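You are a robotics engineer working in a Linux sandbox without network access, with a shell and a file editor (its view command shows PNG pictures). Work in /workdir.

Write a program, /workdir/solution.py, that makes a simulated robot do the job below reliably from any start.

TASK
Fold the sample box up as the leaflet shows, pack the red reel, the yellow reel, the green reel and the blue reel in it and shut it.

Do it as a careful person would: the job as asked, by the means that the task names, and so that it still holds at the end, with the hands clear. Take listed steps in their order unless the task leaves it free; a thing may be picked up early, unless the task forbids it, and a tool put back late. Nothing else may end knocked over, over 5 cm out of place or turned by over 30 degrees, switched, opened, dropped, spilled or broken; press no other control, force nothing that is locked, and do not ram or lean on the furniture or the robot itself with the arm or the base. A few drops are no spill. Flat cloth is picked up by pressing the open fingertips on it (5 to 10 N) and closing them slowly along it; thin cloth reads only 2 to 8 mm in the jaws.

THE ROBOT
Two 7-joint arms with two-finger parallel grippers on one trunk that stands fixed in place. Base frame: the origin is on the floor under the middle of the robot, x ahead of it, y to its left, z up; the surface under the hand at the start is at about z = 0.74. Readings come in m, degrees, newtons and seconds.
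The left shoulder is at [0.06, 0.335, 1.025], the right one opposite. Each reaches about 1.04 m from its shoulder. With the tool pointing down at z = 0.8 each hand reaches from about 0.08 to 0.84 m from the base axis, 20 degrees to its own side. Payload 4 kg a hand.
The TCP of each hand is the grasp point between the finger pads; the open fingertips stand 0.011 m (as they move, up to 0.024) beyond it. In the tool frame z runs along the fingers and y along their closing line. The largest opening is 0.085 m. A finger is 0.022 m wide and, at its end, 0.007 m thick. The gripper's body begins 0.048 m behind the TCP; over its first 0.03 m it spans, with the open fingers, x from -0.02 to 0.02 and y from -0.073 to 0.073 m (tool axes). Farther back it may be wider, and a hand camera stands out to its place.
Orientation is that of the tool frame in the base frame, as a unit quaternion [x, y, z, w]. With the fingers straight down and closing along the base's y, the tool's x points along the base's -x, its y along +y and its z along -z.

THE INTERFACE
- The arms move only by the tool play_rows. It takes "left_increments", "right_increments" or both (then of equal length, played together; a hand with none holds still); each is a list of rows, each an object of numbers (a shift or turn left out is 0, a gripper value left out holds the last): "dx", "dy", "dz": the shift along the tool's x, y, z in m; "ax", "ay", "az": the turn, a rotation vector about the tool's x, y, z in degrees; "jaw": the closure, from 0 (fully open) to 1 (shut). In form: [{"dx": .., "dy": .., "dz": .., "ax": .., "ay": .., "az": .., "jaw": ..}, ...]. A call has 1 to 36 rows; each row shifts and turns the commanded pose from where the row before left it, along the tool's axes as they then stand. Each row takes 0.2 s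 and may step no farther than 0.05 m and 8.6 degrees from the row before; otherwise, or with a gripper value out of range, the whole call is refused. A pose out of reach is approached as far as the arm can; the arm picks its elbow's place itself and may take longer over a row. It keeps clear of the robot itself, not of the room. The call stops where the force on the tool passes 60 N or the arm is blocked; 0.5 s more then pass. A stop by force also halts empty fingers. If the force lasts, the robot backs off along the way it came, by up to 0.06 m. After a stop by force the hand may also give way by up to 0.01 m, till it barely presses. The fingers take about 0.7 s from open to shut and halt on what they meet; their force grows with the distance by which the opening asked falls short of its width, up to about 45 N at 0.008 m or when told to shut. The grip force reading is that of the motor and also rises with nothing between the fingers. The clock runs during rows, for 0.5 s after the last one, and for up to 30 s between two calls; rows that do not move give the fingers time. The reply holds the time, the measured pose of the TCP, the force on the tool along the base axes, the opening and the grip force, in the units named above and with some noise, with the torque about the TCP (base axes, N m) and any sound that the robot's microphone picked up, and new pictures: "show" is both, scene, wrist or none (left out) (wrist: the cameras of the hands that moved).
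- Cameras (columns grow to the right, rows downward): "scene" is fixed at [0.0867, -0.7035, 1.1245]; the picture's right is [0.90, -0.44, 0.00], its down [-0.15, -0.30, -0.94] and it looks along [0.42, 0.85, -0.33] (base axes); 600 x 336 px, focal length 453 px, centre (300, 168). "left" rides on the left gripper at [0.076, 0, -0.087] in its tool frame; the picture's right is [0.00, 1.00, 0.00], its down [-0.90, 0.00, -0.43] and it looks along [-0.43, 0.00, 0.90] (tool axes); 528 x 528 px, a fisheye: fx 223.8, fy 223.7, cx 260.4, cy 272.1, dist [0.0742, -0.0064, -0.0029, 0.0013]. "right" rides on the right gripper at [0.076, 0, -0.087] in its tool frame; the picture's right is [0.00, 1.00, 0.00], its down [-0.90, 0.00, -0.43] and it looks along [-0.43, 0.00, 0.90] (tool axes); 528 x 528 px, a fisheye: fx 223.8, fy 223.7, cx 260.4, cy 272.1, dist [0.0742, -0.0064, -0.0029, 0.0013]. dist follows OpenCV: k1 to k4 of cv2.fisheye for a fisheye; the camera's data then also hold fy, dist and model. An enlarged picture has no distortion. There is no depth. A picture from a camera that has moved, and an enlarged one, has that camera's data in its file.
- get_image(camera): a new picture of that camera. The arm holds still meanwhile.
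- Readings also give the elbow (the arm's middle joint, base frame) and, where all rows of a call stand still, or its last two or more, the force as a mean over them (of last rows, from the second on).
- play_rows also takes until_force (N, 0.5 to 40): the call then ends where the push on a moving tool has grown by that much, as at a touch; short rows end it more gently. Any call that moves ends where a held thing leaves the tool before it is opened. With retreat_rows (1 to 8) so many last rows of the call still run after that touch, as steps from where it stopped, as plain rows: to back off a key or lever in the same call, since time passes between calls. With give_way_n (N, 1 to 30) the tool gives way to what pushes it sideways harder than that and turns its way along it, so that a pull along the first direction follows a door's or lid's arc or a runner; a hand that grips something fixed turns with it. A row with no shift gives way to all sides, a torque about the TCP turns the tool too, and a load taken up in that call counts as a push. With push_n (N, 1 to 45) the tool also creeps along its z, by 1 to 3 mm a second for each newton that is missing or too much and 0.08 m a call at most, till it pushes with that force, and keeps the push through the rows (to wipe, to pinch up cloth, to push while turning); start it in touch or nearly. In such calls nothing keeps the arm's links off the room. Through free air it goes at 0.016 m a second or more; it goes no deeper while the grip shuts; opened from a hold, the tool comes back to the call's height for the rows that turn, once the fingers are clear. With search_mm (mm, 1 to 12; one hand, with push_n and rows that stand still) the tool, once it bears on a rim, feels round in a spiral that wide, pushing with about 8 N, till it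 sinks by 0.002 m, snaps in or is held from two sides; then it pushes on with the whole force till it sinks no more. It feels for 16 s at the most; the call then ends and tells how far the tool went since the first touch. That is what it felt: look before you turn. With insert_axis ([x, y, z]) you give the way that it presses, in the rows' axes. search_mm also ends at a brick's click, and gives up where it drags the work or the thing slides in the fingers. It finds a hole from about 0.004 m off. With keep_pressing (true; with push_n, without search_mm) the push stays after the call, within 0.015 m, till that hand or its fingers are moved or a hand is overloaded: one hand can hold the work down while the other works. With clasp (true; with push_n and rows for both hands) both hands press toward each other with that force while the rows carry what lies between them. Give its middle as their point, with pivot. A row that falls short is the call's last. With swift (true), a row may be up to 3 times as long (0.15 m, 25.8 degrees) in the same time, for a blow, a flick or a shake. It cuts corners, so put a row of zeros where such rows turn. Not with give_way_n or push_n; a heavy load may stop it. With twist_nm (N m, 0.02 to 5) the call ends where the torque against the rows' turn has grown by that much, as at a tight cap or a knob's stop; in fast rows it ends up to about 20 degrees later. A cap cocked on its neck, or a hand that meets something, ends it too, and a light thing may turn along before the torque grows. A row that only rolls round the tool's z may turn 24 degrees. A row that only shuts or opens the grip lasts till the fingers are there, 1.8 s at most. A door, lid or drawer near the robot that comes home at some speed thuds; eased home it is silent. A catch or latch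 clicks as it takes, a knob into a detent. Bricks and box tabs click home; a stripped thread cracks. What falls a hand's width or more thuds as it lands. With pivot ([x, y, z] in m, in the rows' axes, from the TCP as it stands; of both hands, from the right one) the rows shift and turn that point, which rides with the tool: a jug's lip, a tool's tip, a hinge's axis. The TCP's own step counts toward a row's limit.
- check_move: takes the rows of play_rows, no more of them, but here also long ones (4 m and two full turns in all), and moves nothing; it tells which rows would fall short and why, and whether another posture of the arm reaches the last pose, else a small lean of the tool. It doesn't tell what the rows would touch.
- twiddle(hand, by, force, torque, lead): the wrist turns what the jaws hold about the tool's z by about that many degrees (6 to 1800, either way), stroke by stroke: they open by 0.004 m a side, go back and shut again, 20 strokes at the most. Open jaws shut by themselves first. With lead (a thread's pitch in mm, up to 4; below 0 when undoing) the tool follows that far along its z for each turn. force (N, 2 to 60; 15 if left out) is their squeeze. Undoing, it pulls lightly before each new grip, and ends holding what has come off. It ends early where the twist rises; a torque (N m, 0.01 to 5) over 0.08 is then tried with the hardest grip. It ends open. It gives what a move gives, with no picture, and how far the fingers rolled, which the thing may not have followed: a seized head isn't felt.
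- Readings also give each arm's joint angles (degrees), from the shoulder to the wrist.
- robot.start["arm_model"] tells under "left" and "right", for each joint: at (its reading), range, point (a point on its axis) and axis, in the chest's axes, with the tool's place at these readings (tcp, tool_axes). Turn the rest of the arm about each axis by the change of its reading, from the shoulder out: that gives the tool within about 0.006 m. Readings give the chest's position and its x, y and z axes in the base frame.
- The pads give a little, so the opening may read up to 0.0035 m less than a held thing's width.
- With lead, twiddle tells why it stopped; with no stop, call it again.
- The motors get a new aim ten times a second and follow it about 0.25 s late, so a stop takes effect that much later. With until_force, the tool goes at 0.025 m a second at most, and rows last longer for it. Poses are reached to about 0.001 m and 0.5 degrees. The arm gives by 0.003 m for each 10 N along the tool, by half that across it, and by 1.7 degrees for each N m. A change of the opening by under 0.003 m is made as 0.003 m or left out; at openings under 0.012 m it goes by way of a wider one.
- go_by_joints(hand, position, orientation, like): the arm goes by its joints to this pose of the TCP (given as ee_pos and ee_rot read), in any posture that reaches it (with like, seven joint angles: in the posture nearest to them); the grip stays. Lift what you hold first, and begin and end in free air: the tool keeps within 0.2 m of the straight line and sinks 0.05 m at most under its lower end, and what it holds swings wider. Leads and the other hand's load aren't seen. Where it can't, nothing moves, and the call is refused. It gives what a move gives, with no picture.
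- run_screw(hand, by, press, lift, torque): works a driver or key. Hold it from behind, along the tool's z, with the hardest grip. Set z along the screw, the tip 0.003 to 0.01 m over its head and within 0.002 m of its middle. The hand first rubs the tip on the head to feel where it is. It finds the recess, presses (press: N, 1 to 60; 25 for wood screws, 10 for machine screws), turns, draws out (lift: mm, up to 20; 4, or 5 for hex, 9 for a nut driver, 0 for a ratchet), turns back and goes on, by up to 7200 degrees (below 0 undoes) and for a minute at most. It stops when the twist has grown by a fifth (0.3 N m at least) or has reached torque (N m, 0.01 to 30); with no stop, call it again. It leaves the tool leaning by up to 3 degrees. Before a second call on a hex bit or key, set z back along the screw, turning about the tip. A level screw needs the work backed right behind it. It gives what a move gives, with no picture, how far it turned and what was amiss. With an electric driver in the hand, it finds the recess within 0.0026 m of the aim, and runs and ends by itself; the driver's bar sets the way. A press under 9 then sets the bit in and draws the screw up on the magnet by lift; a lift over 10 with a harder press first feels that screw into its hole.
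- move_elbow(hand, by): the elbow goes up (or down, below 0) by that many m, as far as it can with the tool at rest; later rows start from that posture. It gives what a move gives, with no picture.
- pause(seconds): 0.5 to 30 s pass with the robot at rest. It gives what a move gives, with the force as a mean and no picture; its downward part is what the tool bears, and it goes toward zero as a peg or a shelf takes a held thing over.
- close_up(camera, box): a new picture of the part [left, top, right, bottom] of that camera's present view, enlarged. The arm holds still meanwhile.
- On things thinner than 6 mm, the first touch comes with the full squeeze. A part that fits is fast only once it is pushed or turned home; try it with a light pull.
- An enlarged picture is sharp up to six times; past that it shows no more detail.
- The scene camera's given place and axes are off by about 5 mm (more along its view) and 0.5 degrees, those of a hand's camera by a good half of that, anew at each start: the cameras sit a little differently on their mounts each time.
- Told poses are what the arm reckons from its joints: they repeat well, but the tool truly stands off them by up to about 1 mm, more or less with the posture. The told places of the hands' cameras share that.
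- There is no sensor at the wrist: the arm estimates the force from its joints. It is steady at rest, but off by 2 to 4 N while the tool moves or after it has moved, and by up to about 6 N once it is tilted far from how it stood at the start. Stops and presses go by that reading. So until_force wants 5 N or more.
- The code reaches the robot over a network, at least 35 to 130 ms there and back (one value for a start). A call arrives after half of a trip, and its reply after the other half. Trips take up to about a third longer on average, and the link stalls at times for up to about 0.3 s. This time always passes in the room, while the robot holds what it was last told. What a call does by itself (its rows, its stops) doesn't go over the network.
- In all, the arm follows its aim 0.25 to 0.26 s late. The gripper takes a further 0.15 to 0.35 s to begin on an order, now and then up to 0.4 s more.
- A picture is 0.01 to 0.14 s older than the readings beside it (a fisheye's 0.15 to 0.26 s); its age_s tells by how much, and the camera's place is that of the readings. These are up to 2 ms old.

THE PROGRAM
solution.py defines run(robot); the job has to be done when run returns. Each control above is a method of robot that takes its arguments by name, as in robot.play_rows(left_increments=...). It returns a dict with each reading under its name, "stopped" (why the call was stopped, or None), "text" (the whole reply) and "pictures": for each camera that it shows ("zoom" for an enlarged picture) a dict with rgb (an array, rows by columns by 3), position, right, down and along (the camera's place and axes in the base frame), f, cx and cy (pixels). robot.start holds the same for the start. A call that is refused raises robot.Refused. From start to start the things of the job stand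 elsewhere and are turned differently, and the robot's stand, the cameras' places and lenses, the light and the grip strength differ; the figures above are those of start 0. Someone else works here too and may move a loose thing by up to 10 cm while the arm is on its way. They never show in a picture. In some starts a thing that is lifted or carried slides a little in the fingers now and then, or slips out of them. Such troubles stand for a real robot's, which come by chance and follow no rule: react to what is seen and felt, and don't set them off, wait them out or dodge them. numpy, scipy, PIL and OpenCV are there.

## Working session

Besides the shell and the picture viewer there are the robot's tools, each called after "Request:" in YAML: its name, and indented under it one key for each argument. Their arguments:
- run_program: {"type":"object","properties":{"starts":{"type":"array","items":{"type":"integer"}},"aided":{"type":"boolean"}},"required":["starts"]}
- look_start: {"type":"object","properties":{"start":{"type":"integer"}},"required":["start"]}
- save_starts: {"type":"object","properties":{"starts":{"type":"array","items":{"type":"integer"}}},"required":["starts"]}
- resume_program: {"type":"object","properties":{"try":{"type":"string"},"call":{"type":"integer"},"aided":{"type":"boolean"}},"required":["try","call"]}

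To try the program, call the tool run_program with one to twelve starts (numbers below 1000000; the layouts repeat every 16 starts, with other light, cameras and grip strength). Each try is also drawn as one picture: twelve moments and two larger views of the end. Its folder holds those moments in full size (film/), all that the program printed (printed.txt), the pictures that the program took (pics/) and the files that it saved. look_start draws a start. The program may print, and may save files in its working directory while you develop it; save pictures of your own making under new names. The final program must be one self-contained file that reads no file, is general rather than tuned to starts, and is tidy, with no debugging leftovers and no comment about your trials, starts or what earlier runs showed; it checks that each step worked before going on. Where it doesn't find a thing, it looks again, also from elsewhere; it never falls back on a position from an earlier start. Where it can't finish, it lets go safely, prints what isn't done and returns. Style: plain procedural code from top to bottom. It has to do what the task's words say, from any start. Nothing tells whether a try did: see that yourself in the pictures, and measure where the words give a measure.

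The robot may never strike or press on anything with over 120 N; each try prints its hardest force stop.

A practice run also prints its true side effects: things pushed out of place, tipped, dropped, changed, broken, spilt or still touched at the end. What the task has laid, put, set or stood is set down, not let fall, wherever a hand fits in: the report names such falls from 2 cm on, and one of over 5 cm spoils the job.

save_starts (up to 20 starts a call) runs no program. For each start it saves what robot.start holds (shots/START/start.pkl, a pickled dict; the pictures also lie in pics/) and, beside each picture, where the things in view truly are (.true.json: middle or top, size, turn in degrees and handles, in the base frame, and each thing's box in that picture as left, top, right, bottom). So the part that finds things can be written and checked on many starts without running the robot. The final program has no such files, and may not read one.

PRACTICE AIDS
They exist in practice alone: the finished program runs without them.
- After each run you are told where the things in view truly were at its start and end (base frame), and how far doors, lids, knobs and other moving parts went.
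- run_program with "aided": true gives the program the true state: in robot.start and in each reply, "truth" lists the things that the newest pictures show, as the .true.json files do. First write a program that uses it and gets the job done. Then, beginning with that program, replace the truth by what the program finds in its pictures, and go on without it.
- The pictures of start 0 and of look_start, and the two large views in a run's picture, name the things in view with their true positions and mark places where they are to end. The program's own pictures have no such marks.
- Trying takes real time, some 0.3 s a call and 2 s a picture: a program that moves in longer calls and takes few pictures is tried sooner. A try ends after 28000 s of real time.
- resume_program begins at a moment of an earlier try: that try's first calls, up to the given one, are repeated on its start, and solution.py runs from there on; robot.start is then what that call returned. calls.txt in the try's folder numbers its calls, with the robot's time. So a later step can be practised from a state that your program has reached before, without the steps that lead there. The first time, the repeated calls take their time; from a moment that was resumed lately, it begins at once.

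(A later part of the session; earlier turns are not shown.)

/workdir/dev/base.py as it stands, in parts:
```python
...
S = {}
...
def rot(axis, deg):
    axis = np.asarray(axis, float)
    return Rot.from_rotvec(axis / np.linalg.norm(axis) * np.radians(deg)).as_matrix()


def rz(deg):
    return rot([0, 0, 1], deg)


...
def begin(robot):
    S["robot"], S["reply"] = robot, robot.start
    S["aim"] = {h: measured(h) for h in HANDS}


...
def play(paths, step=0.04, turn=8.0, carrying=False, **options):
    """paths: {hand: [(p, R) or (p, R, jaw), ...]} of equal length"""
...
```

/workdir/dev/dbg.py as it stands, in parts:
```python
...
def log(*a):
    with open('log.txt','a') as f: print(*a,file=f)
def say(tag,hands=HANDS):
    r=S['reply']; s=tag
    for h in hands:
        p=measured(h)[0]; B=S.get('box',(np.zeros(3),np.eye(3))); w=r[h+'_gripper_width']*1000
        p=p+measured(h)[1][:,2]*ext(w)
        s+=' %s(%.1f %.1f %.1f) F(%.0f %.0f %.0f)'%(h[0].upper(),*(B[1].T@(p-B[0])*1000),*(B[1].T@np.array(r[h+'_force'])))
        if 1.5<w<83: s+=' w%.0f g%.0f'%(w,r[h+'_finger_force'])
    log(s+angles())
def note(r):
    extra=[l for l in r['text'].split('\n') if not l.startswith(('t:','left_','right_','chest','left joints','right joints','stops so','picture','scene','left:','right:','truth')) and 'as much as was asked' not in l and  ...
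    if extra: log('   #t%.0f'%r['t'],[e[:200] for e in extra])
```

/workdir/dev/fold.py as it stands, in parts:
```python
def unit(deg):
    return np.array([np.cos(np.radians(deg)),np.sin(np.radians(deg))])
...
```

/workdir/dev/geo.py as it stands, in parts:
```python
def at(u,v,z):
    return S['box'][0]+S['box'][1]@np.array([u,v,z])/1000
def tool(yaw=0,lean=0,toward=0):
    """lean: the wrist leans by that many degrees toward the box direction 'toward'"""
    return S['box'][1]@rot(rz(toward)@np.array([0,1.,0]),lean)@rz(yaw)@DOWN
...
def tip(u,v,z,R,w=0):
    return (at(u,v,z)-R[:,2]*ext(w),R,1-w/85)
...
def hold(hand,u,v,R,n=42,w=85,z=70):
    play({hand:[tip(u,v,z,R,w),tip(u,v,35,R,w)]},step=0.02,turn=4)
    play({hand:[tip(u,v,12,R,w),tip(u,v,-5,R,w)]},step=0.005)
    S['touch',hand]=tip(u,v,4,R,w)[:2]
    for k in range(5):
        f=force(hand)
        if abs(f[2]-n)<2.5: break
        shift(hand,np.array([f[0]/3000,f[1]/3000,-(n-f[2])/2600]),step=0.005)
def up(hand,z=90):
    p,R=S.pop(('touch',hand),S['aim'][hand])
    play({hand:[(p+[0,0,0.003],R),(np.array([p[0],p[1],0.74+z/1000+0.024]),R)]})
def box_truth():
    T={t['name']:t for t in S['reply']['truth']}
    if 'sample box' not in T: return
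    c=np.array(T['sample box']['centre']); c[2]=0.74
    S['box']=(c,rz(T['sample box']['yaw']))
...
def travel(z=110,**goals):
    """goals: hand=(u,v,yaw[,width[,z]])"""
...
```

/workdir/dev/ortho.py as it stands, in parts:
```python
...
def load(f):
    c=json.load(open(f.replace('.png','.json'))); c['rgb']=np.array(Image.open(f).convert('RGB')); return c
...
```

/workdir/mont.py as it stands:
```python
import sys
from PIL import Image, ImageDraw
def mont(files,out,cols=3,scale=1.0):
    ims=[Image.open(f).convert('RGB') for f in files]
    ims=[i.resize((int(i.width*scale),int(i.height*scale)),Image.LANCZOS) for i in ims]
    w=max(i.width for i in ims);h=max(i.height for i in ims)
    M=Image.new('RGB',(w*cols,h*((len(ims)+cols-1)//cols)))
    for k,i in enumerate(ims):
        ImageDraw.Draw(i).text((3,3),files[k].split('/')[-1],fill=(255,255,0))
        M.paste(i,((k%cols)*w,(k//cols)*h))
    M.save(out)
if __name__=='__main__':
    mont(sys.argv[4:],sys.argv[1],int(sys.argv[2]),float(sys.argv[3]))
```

View /workdir/runs/045_start7/film.png

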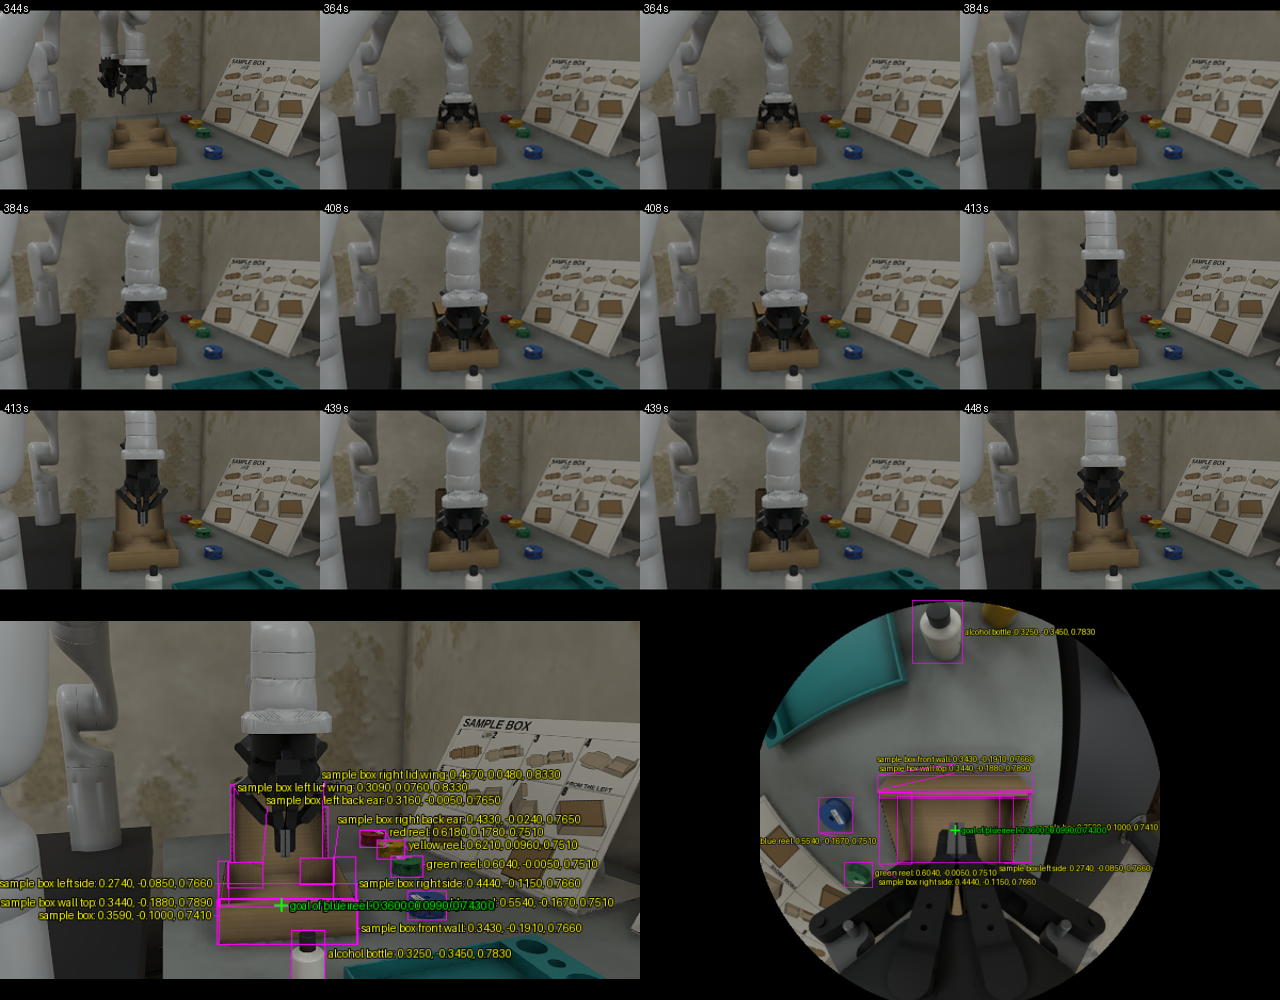

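```bash
cd /workdir; ls runs/045_start7 runs/045_start7/pics runs/045_start7/film; tail -40 runs/045_start7/calls.txt | cut -c1-220
```

```text
runs/045_start7:
calls.txt
film
film.png
log.txt
pics
printed.txt
solution.py

runs/045_start7/film:
00_344s.png
01_364s.png
02_364s.png
03_384s.png
04_384s.png
05_408s.png
06_408s.png
07_413s.png
08_413s.png
09_439s.png
10_439s.png
11_448s.png

runs/045_start7/pics:
183_left.json
183_left.png
193_zoom.json
193_zoom.png
196_scene.json
196_scene.png
214_zoom.json
214_zoom.png
132 364.3 s play_rows
133 374.9 s pause
134 378.4 s play_rows
135 379.8 s play_rows
136 382.2 s play_rows
137 383.8 s play_rows
138 385.4 s play_rows
139 387.2 s play_rows
140 390.1 s play_rows
141 391.7 s play_rows
142 391.8 s get_image
143 393.0 s play_rows
144 394.8 s play_rows
145 395.6 s play_rows
146 397.1 s play_rows
147 397.9 s play_rows
148 398.7 s play_rows
149 399.5 s play_rows
150 408.1 s pause
151 408.2 s close_up
152 411.1 s play_rows
153 412.6 s play_rows
154 412.7 s get_image
155 414.3 s play_rows
156 415.9 s play_rows
157 418.9 s play_rows
158 419.7 s play_rows
159 421.2 s play_rows
160 422.0 s play_rows
161 422.9 s play_rows
162 424.5 s play_rows
163 425.3 s play_rows
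164 426.1 s play_rows
165 427.1 s play_rows
166 427.9 s play_rows
167 438.5 s pause
168 440.8 s play_rows
169 442.3 s play_rows
170 447.9 s pause
171 447.9 s close_up
```

```bash
cd /workdir
python - <<'E'
import re
s=open('dev/dbg.py').read()
s=s.replace("        if 1.5<w<83:","        s+=' j6=%.0f'%r[h+'_joint angles'][5]\n        if 1.5<w<83:")
open('dev/dbg.py','w').write(s)
E
cat > dev/e9.py <<'E'

def go(tag,*pts,hand='right',**k):
    play({hand:list(pts)},**k); say(tag,[hand])
def edge(v,z,lean=0):
    """left tip: its bottom edge on the -v side at (v,z); the wrist leans toward +v"""
    c,s=unit(lean)
    return tip(0,v+11*c,z-11*s,tool(270,lean,90))
def chain(b,l,d):
    return np.array([91.5,1.5])+48.2*unit(b)+d*unit(b+l)+1.5*unit(b+l-90)
def wing_pose(b,w,back=0):
    """right hand astride the far wing with the back wall at b"""
    B=S['box'][1]
    R0=B.T@tool(-90,15,90); R0=rot([0,1,0],-6)@R0
    p0=np.array([79.,225-91.5,33-1.5])-R0[:,2]*back
    T=rot([1,0,0],b)
    return (at(*(T@p0+[0,91.5,1.5])),B@T@R0,1-w/85)
def back_wall():
    travel(120,left=(-100,200,135,85),right=(80,150,-180,40))
    travel(120,left=(-40,10,0,85),right=(80,230,-90,40)); box_truth()
    hold('left',-35,10,tool(0,10,180),35); say('hold',['left'])
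    go('astride',wing_pose(0,40,70),wing_pose(0,40,30),wing_pose(0,40),wing_pose(0,40))
    go('pinch',wing_pose(0,0))
    for arc in ((3,7,12),(18,24,30),(37,44,51),(58,65,72),(79,85,90),(93,)):
        go('b%d'%arc[-1],*[wing_pose(b,0) for b in arc])
    S['robot'].pause(seconds=10); say('dwell')
    go('back',*[wing_pose(b,0) for b in (86,79,72,65,58)])
    go('open',wing_pose(58,30),wing_pose(58,30),wing_pose(58,30),wing_pose(58,30),wing_pose(58,30,60))
    p=S['aim']['right'][0]
    go('away',tip(100,-60,170,tool(-90),85))
    up('left',130); S['robot'].get_image(camera='scene'); say('end')
    log('CALL',S['reply']['t'])
def run(robot):
    begin(robot); S['box']=(np.array([0.359,-0.086,0.74]),rz(-10)); box_truth(); back_wall()
E
./mk base dbg geo fold e9
```

```text
(no output)
```

Request:
resume_program:
  try: "044_start7"
  call: 135
  aided: true

```text
start 7: the program ran to its end; ended at 424 s after 20 calls; force stops 0; side effects: none; picture: runs/046_start7/film.png
truly, at the start (base frame, m): sample box middle [0.371, 0.014, 0.741], turned -8.0 degrees; red reel middle [0.618, 0.178, 0.751], turned 93.0 degrees; sample box inside top [0.372, 0.016, 0.743], turned -8.0 degrees; yellow reel middle [0.621, 0.096, 0.751], turned -72.0 degrees; green reel middle [0.604, -0.005, 0.751], turned 173.0 degrees; blue reel middle [0.554, -0.167, 0.751], turned -87.0 degrees; sample box right lid wing middle [0.502, 0.227, 0.741], turned to 0.0 degrees (shut 90.0, open 0.0); sample box right back ear middle [0.497, 0.113, 0.741], turned to 0.0 degrees (shut 90.0, open 0.0); sample box lid middle [0.402, 0.238, 0.741], turned to 0.0 degrees (shut 90.0, open 0.0); sample box back wall middle [0.387, 0.129, 0.741], turned to -0.0 degrees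 (shut 90.0, open 0.0); sample box lid flap middle [0.417, 0.343, 0.741], turned to 0.0 degrees (shut 90.0, open 0.0); sample box right side middle [0.481, -0.001, 0.741], turned to 0.0 degrees (shut 90.0, open 0.0); sample box left lid wing middle [0.303, 0.255, 0.741], turned to 0.0 degrees (shut 90.0, open 0.0); sample box left back ear middle [0.278, 0.143, 0.741], turned to 0.0 degrees (shut 90.0, open 0.0); sample box right front ear middle [0.465, -0.118, 0.741], turned to -0.0 degrees (shut 90.0, open 0.0); alcohol bottle middle [0.325, -0.345, 0.783], turned -90.0 degrees
truly, at the end (base frame, m): sample box middle [0.359, -0.087, 0.741], turned -10.0 degrees; red reel middle [0.618, 0.178, 0.751], turned 93.0 degrees; sample box inside top [0.359, -0.086, 0.743], turned -10.0 degrees; yellow reel middle [0.621, 0.096, 0.751], turned -72.0 degrees; green reel middle [0.604, -0.005, 0.751], turned 173.0 degrees; blue reel middle [0.554, -0.167, 0.751], turned -87.0 degrees; sample box left side middle [0.274, -0.072, 0.766], turned to 90.6 degrees (shut 90.0, open 0.0); sample box wall top middle [0.343, -0.175, 0.789], turned to 91.8 degrees (shut 90.0, open 0.0); sample box left back ear middle [0.315, 0.008, 0.765], turned to 93.0 degrees (shut 90.0, open 0.0); sample box inner wall middle [0.344, -0.171, 0.766], turned to 87.4 degrees (shut 90.0, open 0.0); sample box front wall middle [0.343, -0.178, 0.766], turned to 89.4 degrees (shut 90.0, open 0.0); sample box right side middle [0.444, -0.102, 0.766], turned to 90.6 degrees (shut 90.0, open 0.0); sample box back wall middle [0.378, 0.022, 0.756], turned to 37.9 degrees (shut 90.0, open 0.0); sample box right back ear middle [0.433, -0.009, 0.765], turned to 86.7 degrees (shut 90.0, open 0.0); sample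 box left lid wing middle [0.312, 0.113, 0.84], turned to 94.1 degrees (shut 90.0, open 0.0); sample box lid middle [0.393, 0.108, 0.824], turned to -0.6 degrees (shut 90.0, open 0.0)
truly, parts that move: sample box right lid wing turns from 90 (shut) to 0 (open) degrees: 0 at the start, 0 to 96.2 on the way, 94.9 at the end; sample box right back ear turns from 90 (shut) to 0 (open) degrees: 0 at the start, 0 to 89.8 on the way, 86.7 at the end; sample box lid turns from 90 (shut) to 0 (open) degrees: 0 at the start, -0.6 to 3.1 on the way, -0.6 at the end; sample box back wall turns from 90 (shut) to 0 (open) degrees: -0 at the start, -0.1 to 90.4 on the way, 37.9 at the end; sample box lid flap turns from 90 (shut) to 0 (open) degrees: 0 at the start, 0 to 102.2 on the way, 102.1 at the end; sample box right side turns from 90 (shut) to 0 (open) degrees: 0 at the start, 0 to 90.7 on the way, 90.6 at the end; sample box left lid wing turns from 90 (shut) to 0 (open) degrees: 0 at the start, 0 to 94.5 on the way, 94.1 at the end; sample box left back ear turns from 90 (shut) to 0 (open) degrees: 0 at the start, 0 to 93.1 on the way, 93 at the end
```

```bash
cd /workdir; ./lg
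```

```text
hold L(-35.7 10.4 3.7) F(-2 3 34) j6=24 RS=91 LS=91 RBE=86 LBE=93 FW=89 WT=92 LF=102 RW=95 LW=94 box(0.359, -0.087, 0.741, -10.0, 0)
astride R(80.6 219.2 11.8) F(-0 -1 2) j6=80 w40 g0
pinch R(80.2 218.8 10.4) F(-0 -1 2) j6=80 w3 g40
b12 R(80.4 214.0 35.4) F(-2 1 -2) j6=61 w3 g39 BW=10 LID=2
b30 R(80.9 197.8 70.9) F(-0 -0 -2) j6=34 w3 g39 BW=27
b51 R(80.7 165.2 105.1) F(-0 1 -5) j6=5 w3 g39 RBE=88 BW=49
b72 R(81.1 123.3 124.9) F(-1 1 -5) j6=-19 w3 g40 BW=71
b90 R(81.2 83.6 128.9) F(-0 5 -5) j6=-27 w3 g40 RBE=90 BW=88
b93 R(81.3 77.6 128.4) F(0 5 -3) j6=-26 w3 g40 BW=90
dwell L(-35.2 9.6 3.6) F(0 1 32) j6=24 R(81.3 77.6 128.4) F(0 5 -3) j6=-26 w3 g40
back R(81.2 151.8 114.2) F(2 -1 0) j6=-4 w3 g40 RBE=88 BW=56
open R(74.9 110.1 158.6) F(0 -0 -1) j6=3 w30 g0 BW=38 LID=-0
away R(99.4 -59.6 170.7) F(-1 -0 1) j6=60
end L(-35.1 10.4 142.0) F(-1 1 2) j6=45 R(99.6 -59.9 170.8) F(-1 -1 1) j6=61
CALL 423.9
```

```bash
cd /workdir
cat > dev/e10.py <<'E'

def pin():
    R=tool(-270,15,270)
    go('pin',tip(0,-98,100,R,70),tip(0,-98,64,R,70),tip(0,-98,64,R,70))
    e=S['reply']['right_elbow']
    r=S['reply']=S['robot'].move_elbow(hand='right',by=-0.08); note(r); log('elbow',e,r['right_elbow']); say('elbow',['right'])
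    go('pin',tip(0,-98,40,R,70),step=0.004)
def shut():
    travel(170,right=(0,-120,-270,70,130),left=(0,0,270,0,260)); box_truth()
    travel(left=(0,300,270,0,260))
    pin()
    go('behind',edge(300,125),hand='left')
    for arc in ((40,48,56),(64,72,80,88)):
        go('b%d'%arc[-1],*[edge(chain(b,0,173)[0],chain(b,0,173)[1]-18) for b in arc],hand='left')
    for l in (10,20,30,45,55,65,70,75,80,85,90,94):
        go('lid%d'%l,edge(*chain(90,l,np.interp(l,[10,90],[125,140]))),hand='left')
        if l in(70,): S['robot'].get_image(camera='left')
    S['robot'].pause(seconds=10); say('dwell')
    log('CALL',S['reply']['t'])
    for z in (50,54,58,64,72,85,100,150): go('rel',edge(-48,z),hand='left')
    go('unpin',tip(0,-98,56,tool(-270,15,270),70),tip(0,-130,140,tool(-270,15,270),70))
    S['robot'].pause(seconds=5); say('end',[])
    S['robot'].close_up(camera='scene',box=[150,130,370,280])
def run(robot):
    begin(robot); S['box']=(np.array([0.359,-0.086,0.74]),rz(-10)); box_truth(); shut()
E
./mk base dbg geo fold e9 e10
```

```text
(no output)
```

Request:
resume_program:
  try: "046_start7"
  call: 155
  aided: true

```text
start 7: the program ran to its end; ended at 490 s after 35 calls; force stops 1, the hardest at 77 N; side effects: sample box lid is still touched; picture: runs/047_start7/film.png
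truly, at the start (base frame, m): sample box middle [0.371, 0.014, 0.741], turned -8.0 degrees; red reel middle [0.618, 0.178, 0.751], turned 93.0 degrees; sample box inside top [0.372, 0.016, 0.743], turned -8.0 degrees; yellow reel middle [0.621, 0.096, 0.751], turned -72.0 degrees; green reel middle [0.604, -0.005, 0.751], turned 173.0 degrees; blue reel middle [0.554, -0.167, 0.751], turned -87.0 degrees; sample box right lid wing middle [0.502, 0.227, 0.741], turned to 0.0 degrees (shut 90.0, open 0.0); sample box right back ear middle [0.497, 0.113, 0.741], turned to 0.0 degrees (shut 90.0, open 0.0); sample box lid middle [0.402, 0.238, 0.741], turned to 0.0 degrees (shut 90.0, open 0.0); sample box back wall middle [0.387, 0.129, 0.741], turned to -0.0 degrees (shut 90.0, open 0.0); sample box lid flap middle [0.417, 0.343, 0.741], turned to 0.0 degrees (shut 90.0, open 0.0); sample box right side middle [0.481, -0.001, 0.741], turned to 0.0 degrees (shut 90.0, open 0.0); sample box left lid wing middle [0.303, 0.255, 0.741], turned to 0.0 degrees (shut 90.0, open 0.0); sample box left back ear middle [0.278, 0.143, 0.741], turned to 0.0 degrees (shut 90.0, open 0.0); sample box right front ear middle [0.465, -0.118, 0.741], turned to -0.0 degrees (shut 90.0, open 0.0); alcohol bottle middle [0.325, -0.345, 0.783], turned -90.0 degrees
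truly, at the end (base frame, m): sample box middle [0.353, -0.082, 0.741], turned -10.0 degrees; red reel middle [0.618, 0.178, 0.751], turned 93.0 degrees; sample box inside top [0.353, -0.081, 0.743], turned -10.0 degrees; yellow reel middle [0.621, 0.096, 0.751], turned -72.0 degrees; green reel middle [0.604, -0.005, 0.751], turned 173.0 degrees; blue reel middle [0.554, -0.167, 0.751], turned -87.0 degrees; sample box lid flap middle [0.341, -0.151, 0.829], turned to 101.8 degrees (shut 90.0, open 0.0); sample box wall top middle [0.338, -0.17, 0.789], turned to 92.5 degrees (shut 90.0, open 0.0); sample box front wall middle [0.337, -0.173, 0.766], turned to 89.4 degrees (shut 90.0, open 0.0); sample box lid middle [0.356, -0.069, 0.819], turned to 74.9 degrees (shut 90.0, open 0.0); sample box right lid wing middle [0.433, -0.092, 0.802], turned to 94.7 degrees (shut 90.0, open 0.0); sample box left lid wing middle [0.274, -0.064, 0.802], turned to 94.0 degrees (shut 90.0, open 0.0); alcohol bottle middle [0.325, -0.345, 0.783], turned -90.0 degrees; sample box right side middle [0.438, -0.097, 0.766], turned to 90.6 degrees (shut 90.0, open 0.0); sample box left side middle [0.268, -0.068, 0.766], turned to 90.5 degrees (shut 90.0, open 0.0); sample box back wall middle [0.369, 0.01, 0.766], turned to 85.3 degrees (shut 90.0, open 0.0)
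truly, parts that move: sample box right lid wing turns from 90 (shut) to 0 (open) degrees: 0 at the start, 0 to 96.2 on the way, 94.7 at the end; sample box right back ear turns from 90 (shut) to 0 (open) degrees: 0 at the start, 0 to 90.1 on the way, 89.3 at the end; sample box lid turns from 90 (shut) to 0 (open) degrees: 0 at the start, -0.6 to 88.2 on the way, 74.9 at the end; sample box back wall turns from 90 (shut) to 0 (open) degrees: -0 at the start, -0.1 to 90.6 on the way, 85.3 at the end; sample box lid flap turns from 90 (shut) to 0 (open) degrees: 0 at the start, 0 to 102.2 on the way, 101.8 at the end; sample box right side turns from 90 (shut) to 0 (open) degrees: 0 at the start, 0 to 90.7 on the way, 90.6 at the end; sample box left lid wing turns from 90 (shut) to 0 (open) degrees: 0 at the start, 0 to 94.5 on the way, 94 at the end; sample box left back ear turns from 90 (shut) to 0 (open) degrees: 0 at the start, 0 to 93.1 on the way, 93 at the end
```

```bash
cd /workdir; ./lg
```

```text
   #t428 ['left hand out of reach, approached as far as the arm can: row 18 (row 18: the arm would meet the other arm; short by 0.003 m and 6.0 degrees)', 'right hand out of reach, approached as far as the arm can: row 18 (row 18: the arm would meet the other arm; short by 0.002 m and 3.0 degrees)']
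pin R(-0.1 -100.0 60.9) F(-0 1 1) j6=11 w70 g0 RS=91 LS=91 RBE=87 LBE=93 FW=89 WT=92 BW=38 LF=102 RW=95 box(0.359, -0.087, 0.741, -10.0, 0)
elbow [0.2291, -0.3341, 1.4101] [0.1829, -0.0701, 1.3321]
elbow R(0.2 -99.6 60.8) F(0 -1 0) j6=57 w70 g0
pin R(-1.5 -99.1 47.9) F(-8 -1 30) j6=58 w73 g14
behind L(-4.2 312.3 128.5) F(-2 1 1) j6=64 LW=94
b56 L(-1.4 228.5 169.4) F(-1 3 0) j6=72
b88 L(2.5 112.1 205.3) F(-1 2 2) j6=74 BW=83 LID=6
lid10 L(2.3 83.1 174.3) F(-1 1 3) j6=66 RBE=90 BW=90 LID=8
lid20 L(2.8 61.8 170.2) F(-1 3 4) j6=66 LID=18 box(0.36, -0.088, 0.743, -10.0, 1)
lid30 L(3.0 40.5 163.0) F(-0 3 2) j6=65 LID=28
lid45 L(2.1 11.5 143.9) F(-0 5 2) j6=63 LID=44
lid55 L(2.2 -4.5 127.5) F(-1 1 3) j6=62 LID=54 box(0.36, -0.088, 0.742, -10.0, 0)
lid65 L(1.9 -18.3 108.4) F(-1 4 3) j6=61 LID=64
lid70 L(2.2 -23.4 97.9) F(-1 3 4) j6=59 LID=69
lid75 L(1.3 -27.8 86.6) F(-1 2 3) j6=58 LID=74
lid80 L(3.1 -33.4 82.9) F(-1 6 15) j6=56 LID=76 box(0.36, -0.088, 0.742, -10.0, 1)
lid85 L(5.6 -38.3 80.1) F(-3 6 27) j6=53 LID=78 box(0.36, -0.088, 0.745, -10.0, 2)
lid90 L(7.7 -44.2 78.3) F(-4 9 39) j6=50 box(0.361, -0.088, 0.748, -10.0, 4)
   #t463 ['stopped in row 1 (right hand): the held thing left the tool; the commanded pose is now the measured one']
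   #t464 ['stopped in row 1 (right hand): the held thing left the tool; the commanded pose is now the measured one']
lid94 L(6.4 -39.7 54.2) F(3 6 22) j6=50 LID=88 box(0.353, -0.084, 0.741, -10.0, 0)
dwell L(6.4 -39.7 54.2) F(3 6 22) j6=50 R(-2.6 -107.0 19.5) F(-2 -4 -17) j6=58 w69 g0
CALL 464.9
rel L(5.0 -37.8 57.5) F(1 4 15) j6=52
rel L(4.4 -36.6 59.6) F(3 3 9) j6=53 BW=89
rel L(3.0 -37.0 61.4) F(2 3 7) j6=53
rel L(-0.6 -36.7 63.6) F(2 1 4) j6=60 LID=87
   #t481 ['left hand out of reach, approached as far as the arm can: row 1 (row 1: the arm would meet the other arm; short by 0.007 m and 0.0 degrees)']
rel L(-0.9 -36.6 63.8) F(1 1 3) j6=60
   #t482 ['left hand out of reach, approached as far as the arm can: row 1 (row 1: the arm would meet the other arm; short by 0.021 m and 0.0 degrees)']
rel L(-0.9 -36.5 64.0) F(1 1 4) j6=60
   #t482 ['left hand out of reach, approached as far as the arm can: row 1 (row 1: the arm would meet the other arm; short by 0.036 m and 0.0 degrees)']
rel L(-0.9 -36.5 64.0) F(1 1 4) j6=60
   #t483 ['left hand out of reach, approached as far as the arm can: row 1 (row 1: the arm would meet the other arm; short by 0.029 m and 0.0 degrees)']
rel L(-0.9 -36.5 64.0) F(1 1 3) j6=60
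   #t485 ['stopped in row 4 (left hand): the force on the tool passed its limit at 77 N (the readings are from after the stop) (hand on the other arm); the commanded pose is now the measured one']
unpin R(-4.3 -127.8 77.2) F(1 1 0) j6=56 w69 g0 BW=85 LID=75
end
```

```bash
cd /workdir; ls runs/047_start7/pics runs/047_start7/film; python mont.py pics/m.png 2 1.0 runs/047_start7/pics/*_left.png runs/047_start7/pics/*_zoom.png runs/047_start7/film/0[4-7]*.png
```

```text
runs/047_start7/film:
00_378s.png
01_399s.png
02_399s.png
03_420s.png
04_420s.png
05_424s.png
06_424s.png
07_448s.png
08_448s.png
09_475s.png
10_475s.png
11_490s.png

runs/047_start7/pics:
199_scene.json
199_scene.png
216_left.json
216_left.png
236_zoom.json
236_zoom.png
```

View /workdir/pics/m.png

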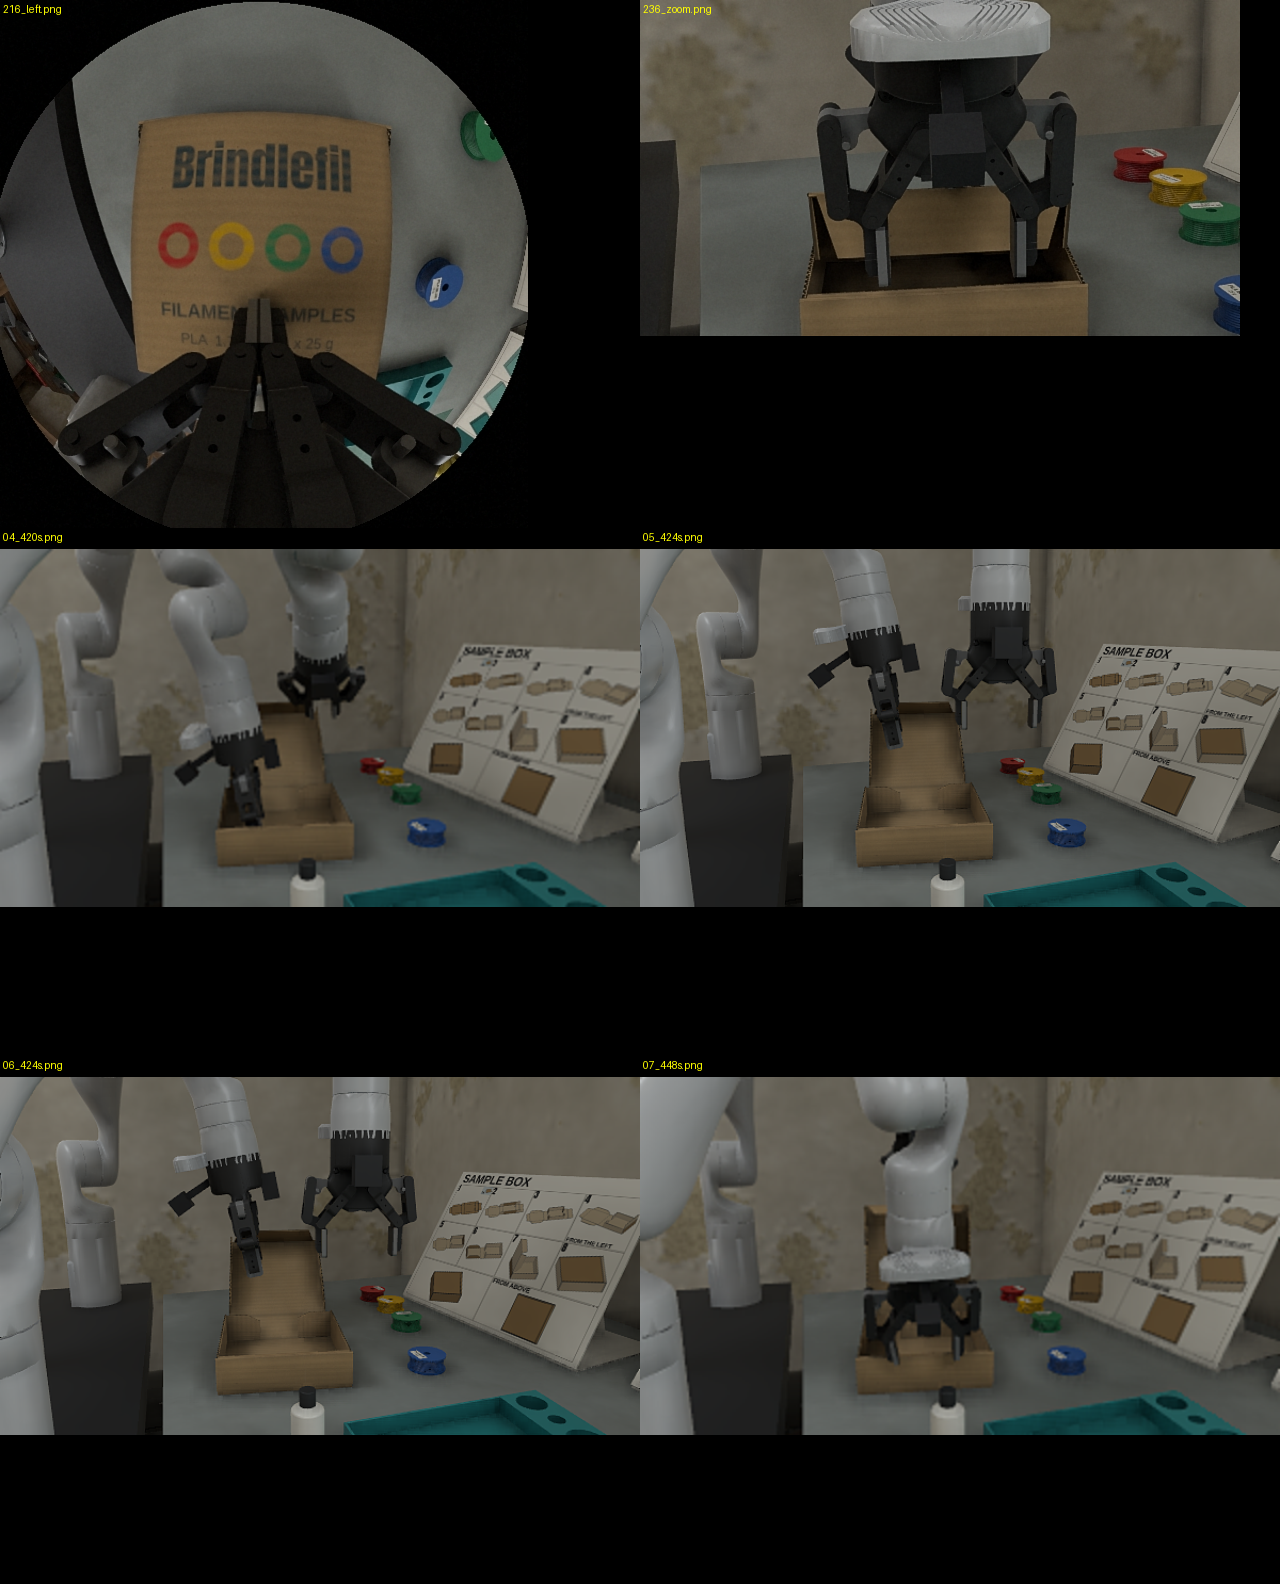

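```bash
cd /workdir
cat > dev/e10.py <<'E'

def pin():
    R=tool(-270,15,270)
    go('pin',tip(0,-98,100,R,70),tip(0,-98,64,R,70),tip(0,-98,64,R,70))
    go('pin',tip(0,-98,43,R,70),step=0.004)
def shut():
    travel(170,right=(0,-150,-270,70,130)); travel(left=(0,50,270,0,260)); box_truth()
    travel(left=(0,300,270,0,260))
    pin()
    go('behind',edge(300,125),hand='left')
    for arc in ((40,48,56),(64,72,80,88)):
        go('b%d'%arc[-1],*[edge(chain(b,0,173)[0],chain(b,0,173)[1]-18) for b in arc],hand='left')
    P=lambda l: edge(*chain(90,l,np.interp(l,[10,90],[100,115])))
    for arc in ((10,20,30),(38,45,55),(65,70)):
        go('lid%d'%arc[-1],*map(P,arc),hand='left')
    go('unpin',tip(0,-98,56,tool(-270,15,270),70),tip(0,-170,120,tool(-270,15,270),70))
    log('CALL',S['reply']['t'])
    for l in (75,80,85,88,90,92,94,96):
        go('lid%d'%l,P(l),hand='left')
    S['robot'].pause(seconds=10); say('dwell')
    log('CALL',S['reply']['t'])
    for z in (46,50,54,58,64,72,85,100,150): go('rel',edge(-24,z),hand='left')
    S['robot'].pause(seconds=5); say('end',[])
    S['robot'].close_up(camera='scene',box=[150,130,370,280])
def run(robot):
    begin(robot); S['box']=(np.array([0.359,-0.086,0.74]),rz(-10)); box_truth(); shut()
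E
./mk base dbg geo fold e9 e10
```

```text
(no output)
```

Request:
resume_program:
  try: "046_start7"
  call: 155
  aided: true

```text
start 7: the program ran to its end; ended at 482 s after 33 calls; force stops 0; side effects: sample box lid is still touched; picture: runs/048_start7/film.png
truly, at the start (base frame, m): sample box middle [0.371, 0.014, 0.741], turned -8.0 degrees; red reel middle [0.618, 0.178, 0.751], turned 93.0 degrees; sample box inside top [0.372, 0.016, 0.743], turned -8.0 degrees; yellow reel middle [0.621, 0.096, 0.751], turned -72.0 degrees; green reel middle [0.604, -0.005, 0.751], turned 173.0 degrees; blue reel middle [0.554, -0.167, 0.751], turned -87.0 degrees; sample box right lid wing middle [0.502, 0.227, 0.741], turned to 0.0 degrees (shut 90.0, open 0.0); sample box right back ear middle [0.497, 0.113, 0.741], turned to 0.0 degrees (shut 90.0, open 0.0); sample box lid middle [0.402, 0.238, 0.741], turned to 0.0 degrees (shut 90.0, open 0.0); sample box back wall middle [0.387, 0.129, 0.741], turned to -0.0 degrees (shut 90.0, open 0.0); sample box lid flap middle [0.417, 0.343, 0.741], turned to 0.0 degrees (shut 90.0, open 0.0); sample box right side middle [0.481, -0.001, 0.741], turned to 0.0 degrees (shut 90.0, open 0.0); sample box left lid wing middle [0.303, 0.255, 0.741], turned to 0.0 degrees (shut 90.0, open 0.0); sample box left back ear middle [0.278, 0.143, 0.741], turned to 0.0 degrees (shut 90.0, open 0.0); sample box right front ear middle [0.465, -0.118, 0.741], turned to -0.0 degrees (shut 90.0, open 0.0); alcohol bottle middle [0.325, -0.345, 0.783], turned -90.0 degrees
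truly, at the end (base frame, m): sample box middle [0.359, -0.091, 0.741], turned -10.0 degrees; red reel middle [0.618, 0.178, 0.751], turned 93.0 degrees; sample box inside top [0.359, -0.089, 0.743], turned -10.0 degrees; yellow reel middle [0.621, 0.096, 0.751], turned -72.0 degrees; green reel middle [0.604, -0.005, 0.751], turned 173.0 degrees; blue reel middle [0.554, -0.167, 0.751], turned -87.0 degrees; sample box lid flap middle [0.352, -0.132, 0.883], turned to 101.8 degrees (shut 90.0, open 0.0); sample box lid middle [0.365, -0.057, 0.844], turned to 60.3 degrees (shut 90.0, open 0.0); sample box wall top middle [0.343, -0.178, 0.789], turned to 91.8 degrees (shut 90.0, open 0.0); sample box left lid wing middle [0.283, -0.057, 0.832], turned to 93.8 degrees (shut 90.0, open 0.0); sample box right lid wing middle [0.442, -0.086, 0.832], turned to 94.7 degrees (shut 90.0, open 0.0); alcohol bottle middle [0.325, -0.345, 0.783], turned -90.0 degrees; sample box front wall middle [0.343, -0.181, 0.766], turned to 89.4 degrees (shut 90.0, open 0.0); sample box inner wall middle [0.344, -0.174, 0.766], turned to 87.3 degrees (shut 90.0, open 0.0); sample box left side middle [0.274, -0.076, 0.766], turned to 90.5 degrees (shut 90.0, open 0.0); sample box right side middle [0.444, -0.106, 0.766], turned to 90.6 degrees (shut 90.0, open 0.0)
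truly, parts that move: sample box right lid wing turns from 90 (shut) to 0 (open) degrees: 0 at the start, 0 to 94.9 on the way, 94.7 at the end; sample box right back ear turns from 90 (shut) to 0 (open) degrees: 0 at the start, 0 to 86.7 on the way, 86.7 at the end; sample box lid turns from 90 (shut) to 0 (open) degrees: 0 at the start, -0.6 to 92 on the way, 60.3 at the end; sample box back wall turns from 90 (shut) to 0 (open) degrees: -0 at the start, -0 to 90.6 on the way, 86.4 at the end; sample box lid flap turns from 90 (shut) to 0 (open) degrees: 0 at the start, 0 to 102.8 on the way, 101.8 at the end; sample box right side turns from 90 (shut) to 0 (open) degrees: 0 at the start, 0 to 90.6 on the way, 90.6 at the end; sample box left lid wing turns from 90 (shut) to 0 (open) degrees: 0 at the start, 0 to 94.1 on the way, 93.8 at the end; sample box left back ear turns from 90 (shut) to 0 (open) degrees: 0 at the start, 0 to 93 on the way, 93 at the end
```

```bash
cd /workdir; ./lg
```

```text
pin R(0.3 -99.1 63.6) F(0 1 2) j6=15 w70 g0 RS=91 LS=91 RBE=87 LBE=93 FW=89 WT=92 IW=87 LF=102 box(0.359, -0.087, 0.741, -10.0, 0)
pin R(0.9 -98.8 48.5) F(-2 1 17) j6=11 w72 g5
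behind L(-1.0 310.7 125.6) F(-1 1 1) j6=59 RW=95 LW=94
b56 L(-0.4 228.1 167.0) F(-1 2 1) j6=67
b88 L(-0.9 111.4 205.6) F(-1 1 2) j6=78 LID=6 box(0.359, -0.088, 0.742, -10.0, 1)
lid30 L(-0.4 52.1 140.8) F(-1 3 3) j6=74 BW=91 LID=28
lid55 L(-0.7 14.6 114.7) F(0 2 3) j6=73 LID=53
lid70 L(-0.3 -1.4 90.2) F(-1 2 3) j6=72 LID=69 box(0.359, -0.088, 0.742, -10.0, 0)
   #t452 ['stopped in row 3 (right hand): the held thing left the tool; the commanded pose is now the measured one']
unpin R(-0.0 -170.5 120.4) F(1 -0 0) j6=31 w70 g0
CALL 452.6
lid75 L(-0.9 -4.8 81.6) F(-1 2 4) j6=71 LID=73
lid80 L(-0.6 -8.3 72.1) F(-0 1 4) j6=70 LID=78
lid85 L(-1.0 -10.5 62.3) F(-1 2 3) j6=69 LID=84 box(0.359, -0.09, 0.741, -10.0, 0)
lid88 L(-0.7 -11.4 57.2) F(0 3 4) j6=69 LID=86
lid90 L(-0.9 -12.2 52.9) F(-1 -1 4) j6=68 LID=88
lid92 L(-0.8 -12.1 48.7) F(-0 1 4) j6=68 LID=91
lid94 L(-0.7 -12.3 46.9) F(-1 2 7) j6=68
lid96 L(-0.6 -12.4 46.7) F(-2 3 14) j6=68
dwell L(-0.6 -12.4 46.7) F(-2 3 14) j6=68 R(-0.1 -170.2 120.2) F(1 -0 0) j6=31 w70 g0
CALL 458.9
rel L(-0.5 -12.2 47.5) F(-1 1 3) j6=68
rel L(-0.7 -13.3 52.3) F(0 1 2) j6=68 LID=89
rel L(-0.8 -13.0 56.0) F(0 2 2) j6=69 BW=89
rel L(-0.9 -13.1 59.7) F(-2 2 2) j6=69 LID=87
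rel L(-0.7 -12.5 65.9) F(-1 0 1) j6=70 BW=87 LID=86
rel L(-0.8 -12.3 73.8) F(-0 2 2) j6=71 LID=82
rel L(-0.1 -13.0 86.8) F(-1 1 3) j6=72 LID=77
rel L(-0.8 -12.4 102.1) F(-2 3 2) j6=73 LID=72
rel L(-0.2 -12.7 152.3) F(-3 2 2) j6=79 LID=60
end
```

```bash
cd /workdir
ls pics; python - <<'E'
import json
T=json.load(open('/workdir/shots/7/pics/'+sorted(__import__('os').listdir('/workdir/shots/7/pics'))[1])) 
import os
print(sorted(os.listdir('/workdir/shots/7/pics')))
for f in sorted(os.listdir('/workdir/shots/7/pics')):
    if 'scene' in f and 'true' in f:
        for t in json.load(open('/workdir/shots/7/pics/'+f)): print(t)
E
```

```text
a.png
m.png
m_left0.png
m_left1.png
m_right0.png
m_right1.png
m_scene0.png
m_scene1.png
ortho.png
ortho_all.pngTraceback (most recent call last):
  File "<stdin>", line 2, in <module>
    return loads(fp.read(),
                 ~~~~~~~^^
  File "<frozen codecs>", line 325, in decode
UnicodeDecodeError: 'utf-8' codec can't decode byte 0x89 in position 0: invalid start byte
```

```bash
cd /workdir; ls shots/7/pics; python - <<'E'
import json,glob
for f in glob.glob('/workdir/shots/7/pics/*scene*true*'):
    for t in json.load(open(f)): print(t)
E
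ls runs/*/pics/*zoom*.png | head -50
```

```text
000_left.json
000_left.png
000_left.true.json
000_right.json
000_right.png
000_right.true.json
000_scene.json
000_scene.png
000_scene.true.json
time_s
things
runs/002_start7/pics/001_zoom.png
runs/002_start7/pics/002_zoom.png
runs/002_start7/pics/003_zoom.png
runs/002_start7/pics/004_zoom.png
runs/002_start7/pics/005_zoom.png
runs/002_start7/pics/006_zoom.png
runs/002_start7/pics/007_zoom.png
runs/003_start7/pics/002_zoom.png
runs/003_start7/pics/003_zoom.png
runs/003_start7/pics/004_zoom.png
runs/003_start7/pics/005_zoom.png
runs/003_start7/pics/006_zoom.png
runs/003_start7/pics/007_zoom.png
runs/003_start7/pics/008_zoom.png
runs/003_start7/pics/009_zoom.png
runs/003_start7/pics/010_zoom.png
runs/003_start7/pics/011_zoom.png
runs/003_start7/pics/013_zoom.png
runs/003_start7/pics/014_zoom.png
runs/032_start7/pics/128_zoom.png
runs/032_start7/pics/134_zoom.png
runs/041_start7/pics/204_zoom.png
runs/041_start7/pics/208_zoom.png
runs/042_start7/pics/210_zoom.png
runs/042_start7/pics/215_zoom.png
runs/044_start7/pics/206_zoom.png
runs/044_start7/pics/209_zoom.png
runs/045_start7/pics/193_zoom.png
runs/045_start7/pics/214_zoom.png
runs/047_start7/pics/236_zoom.png
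runs/048_start7/pics/235_zoom.png
```

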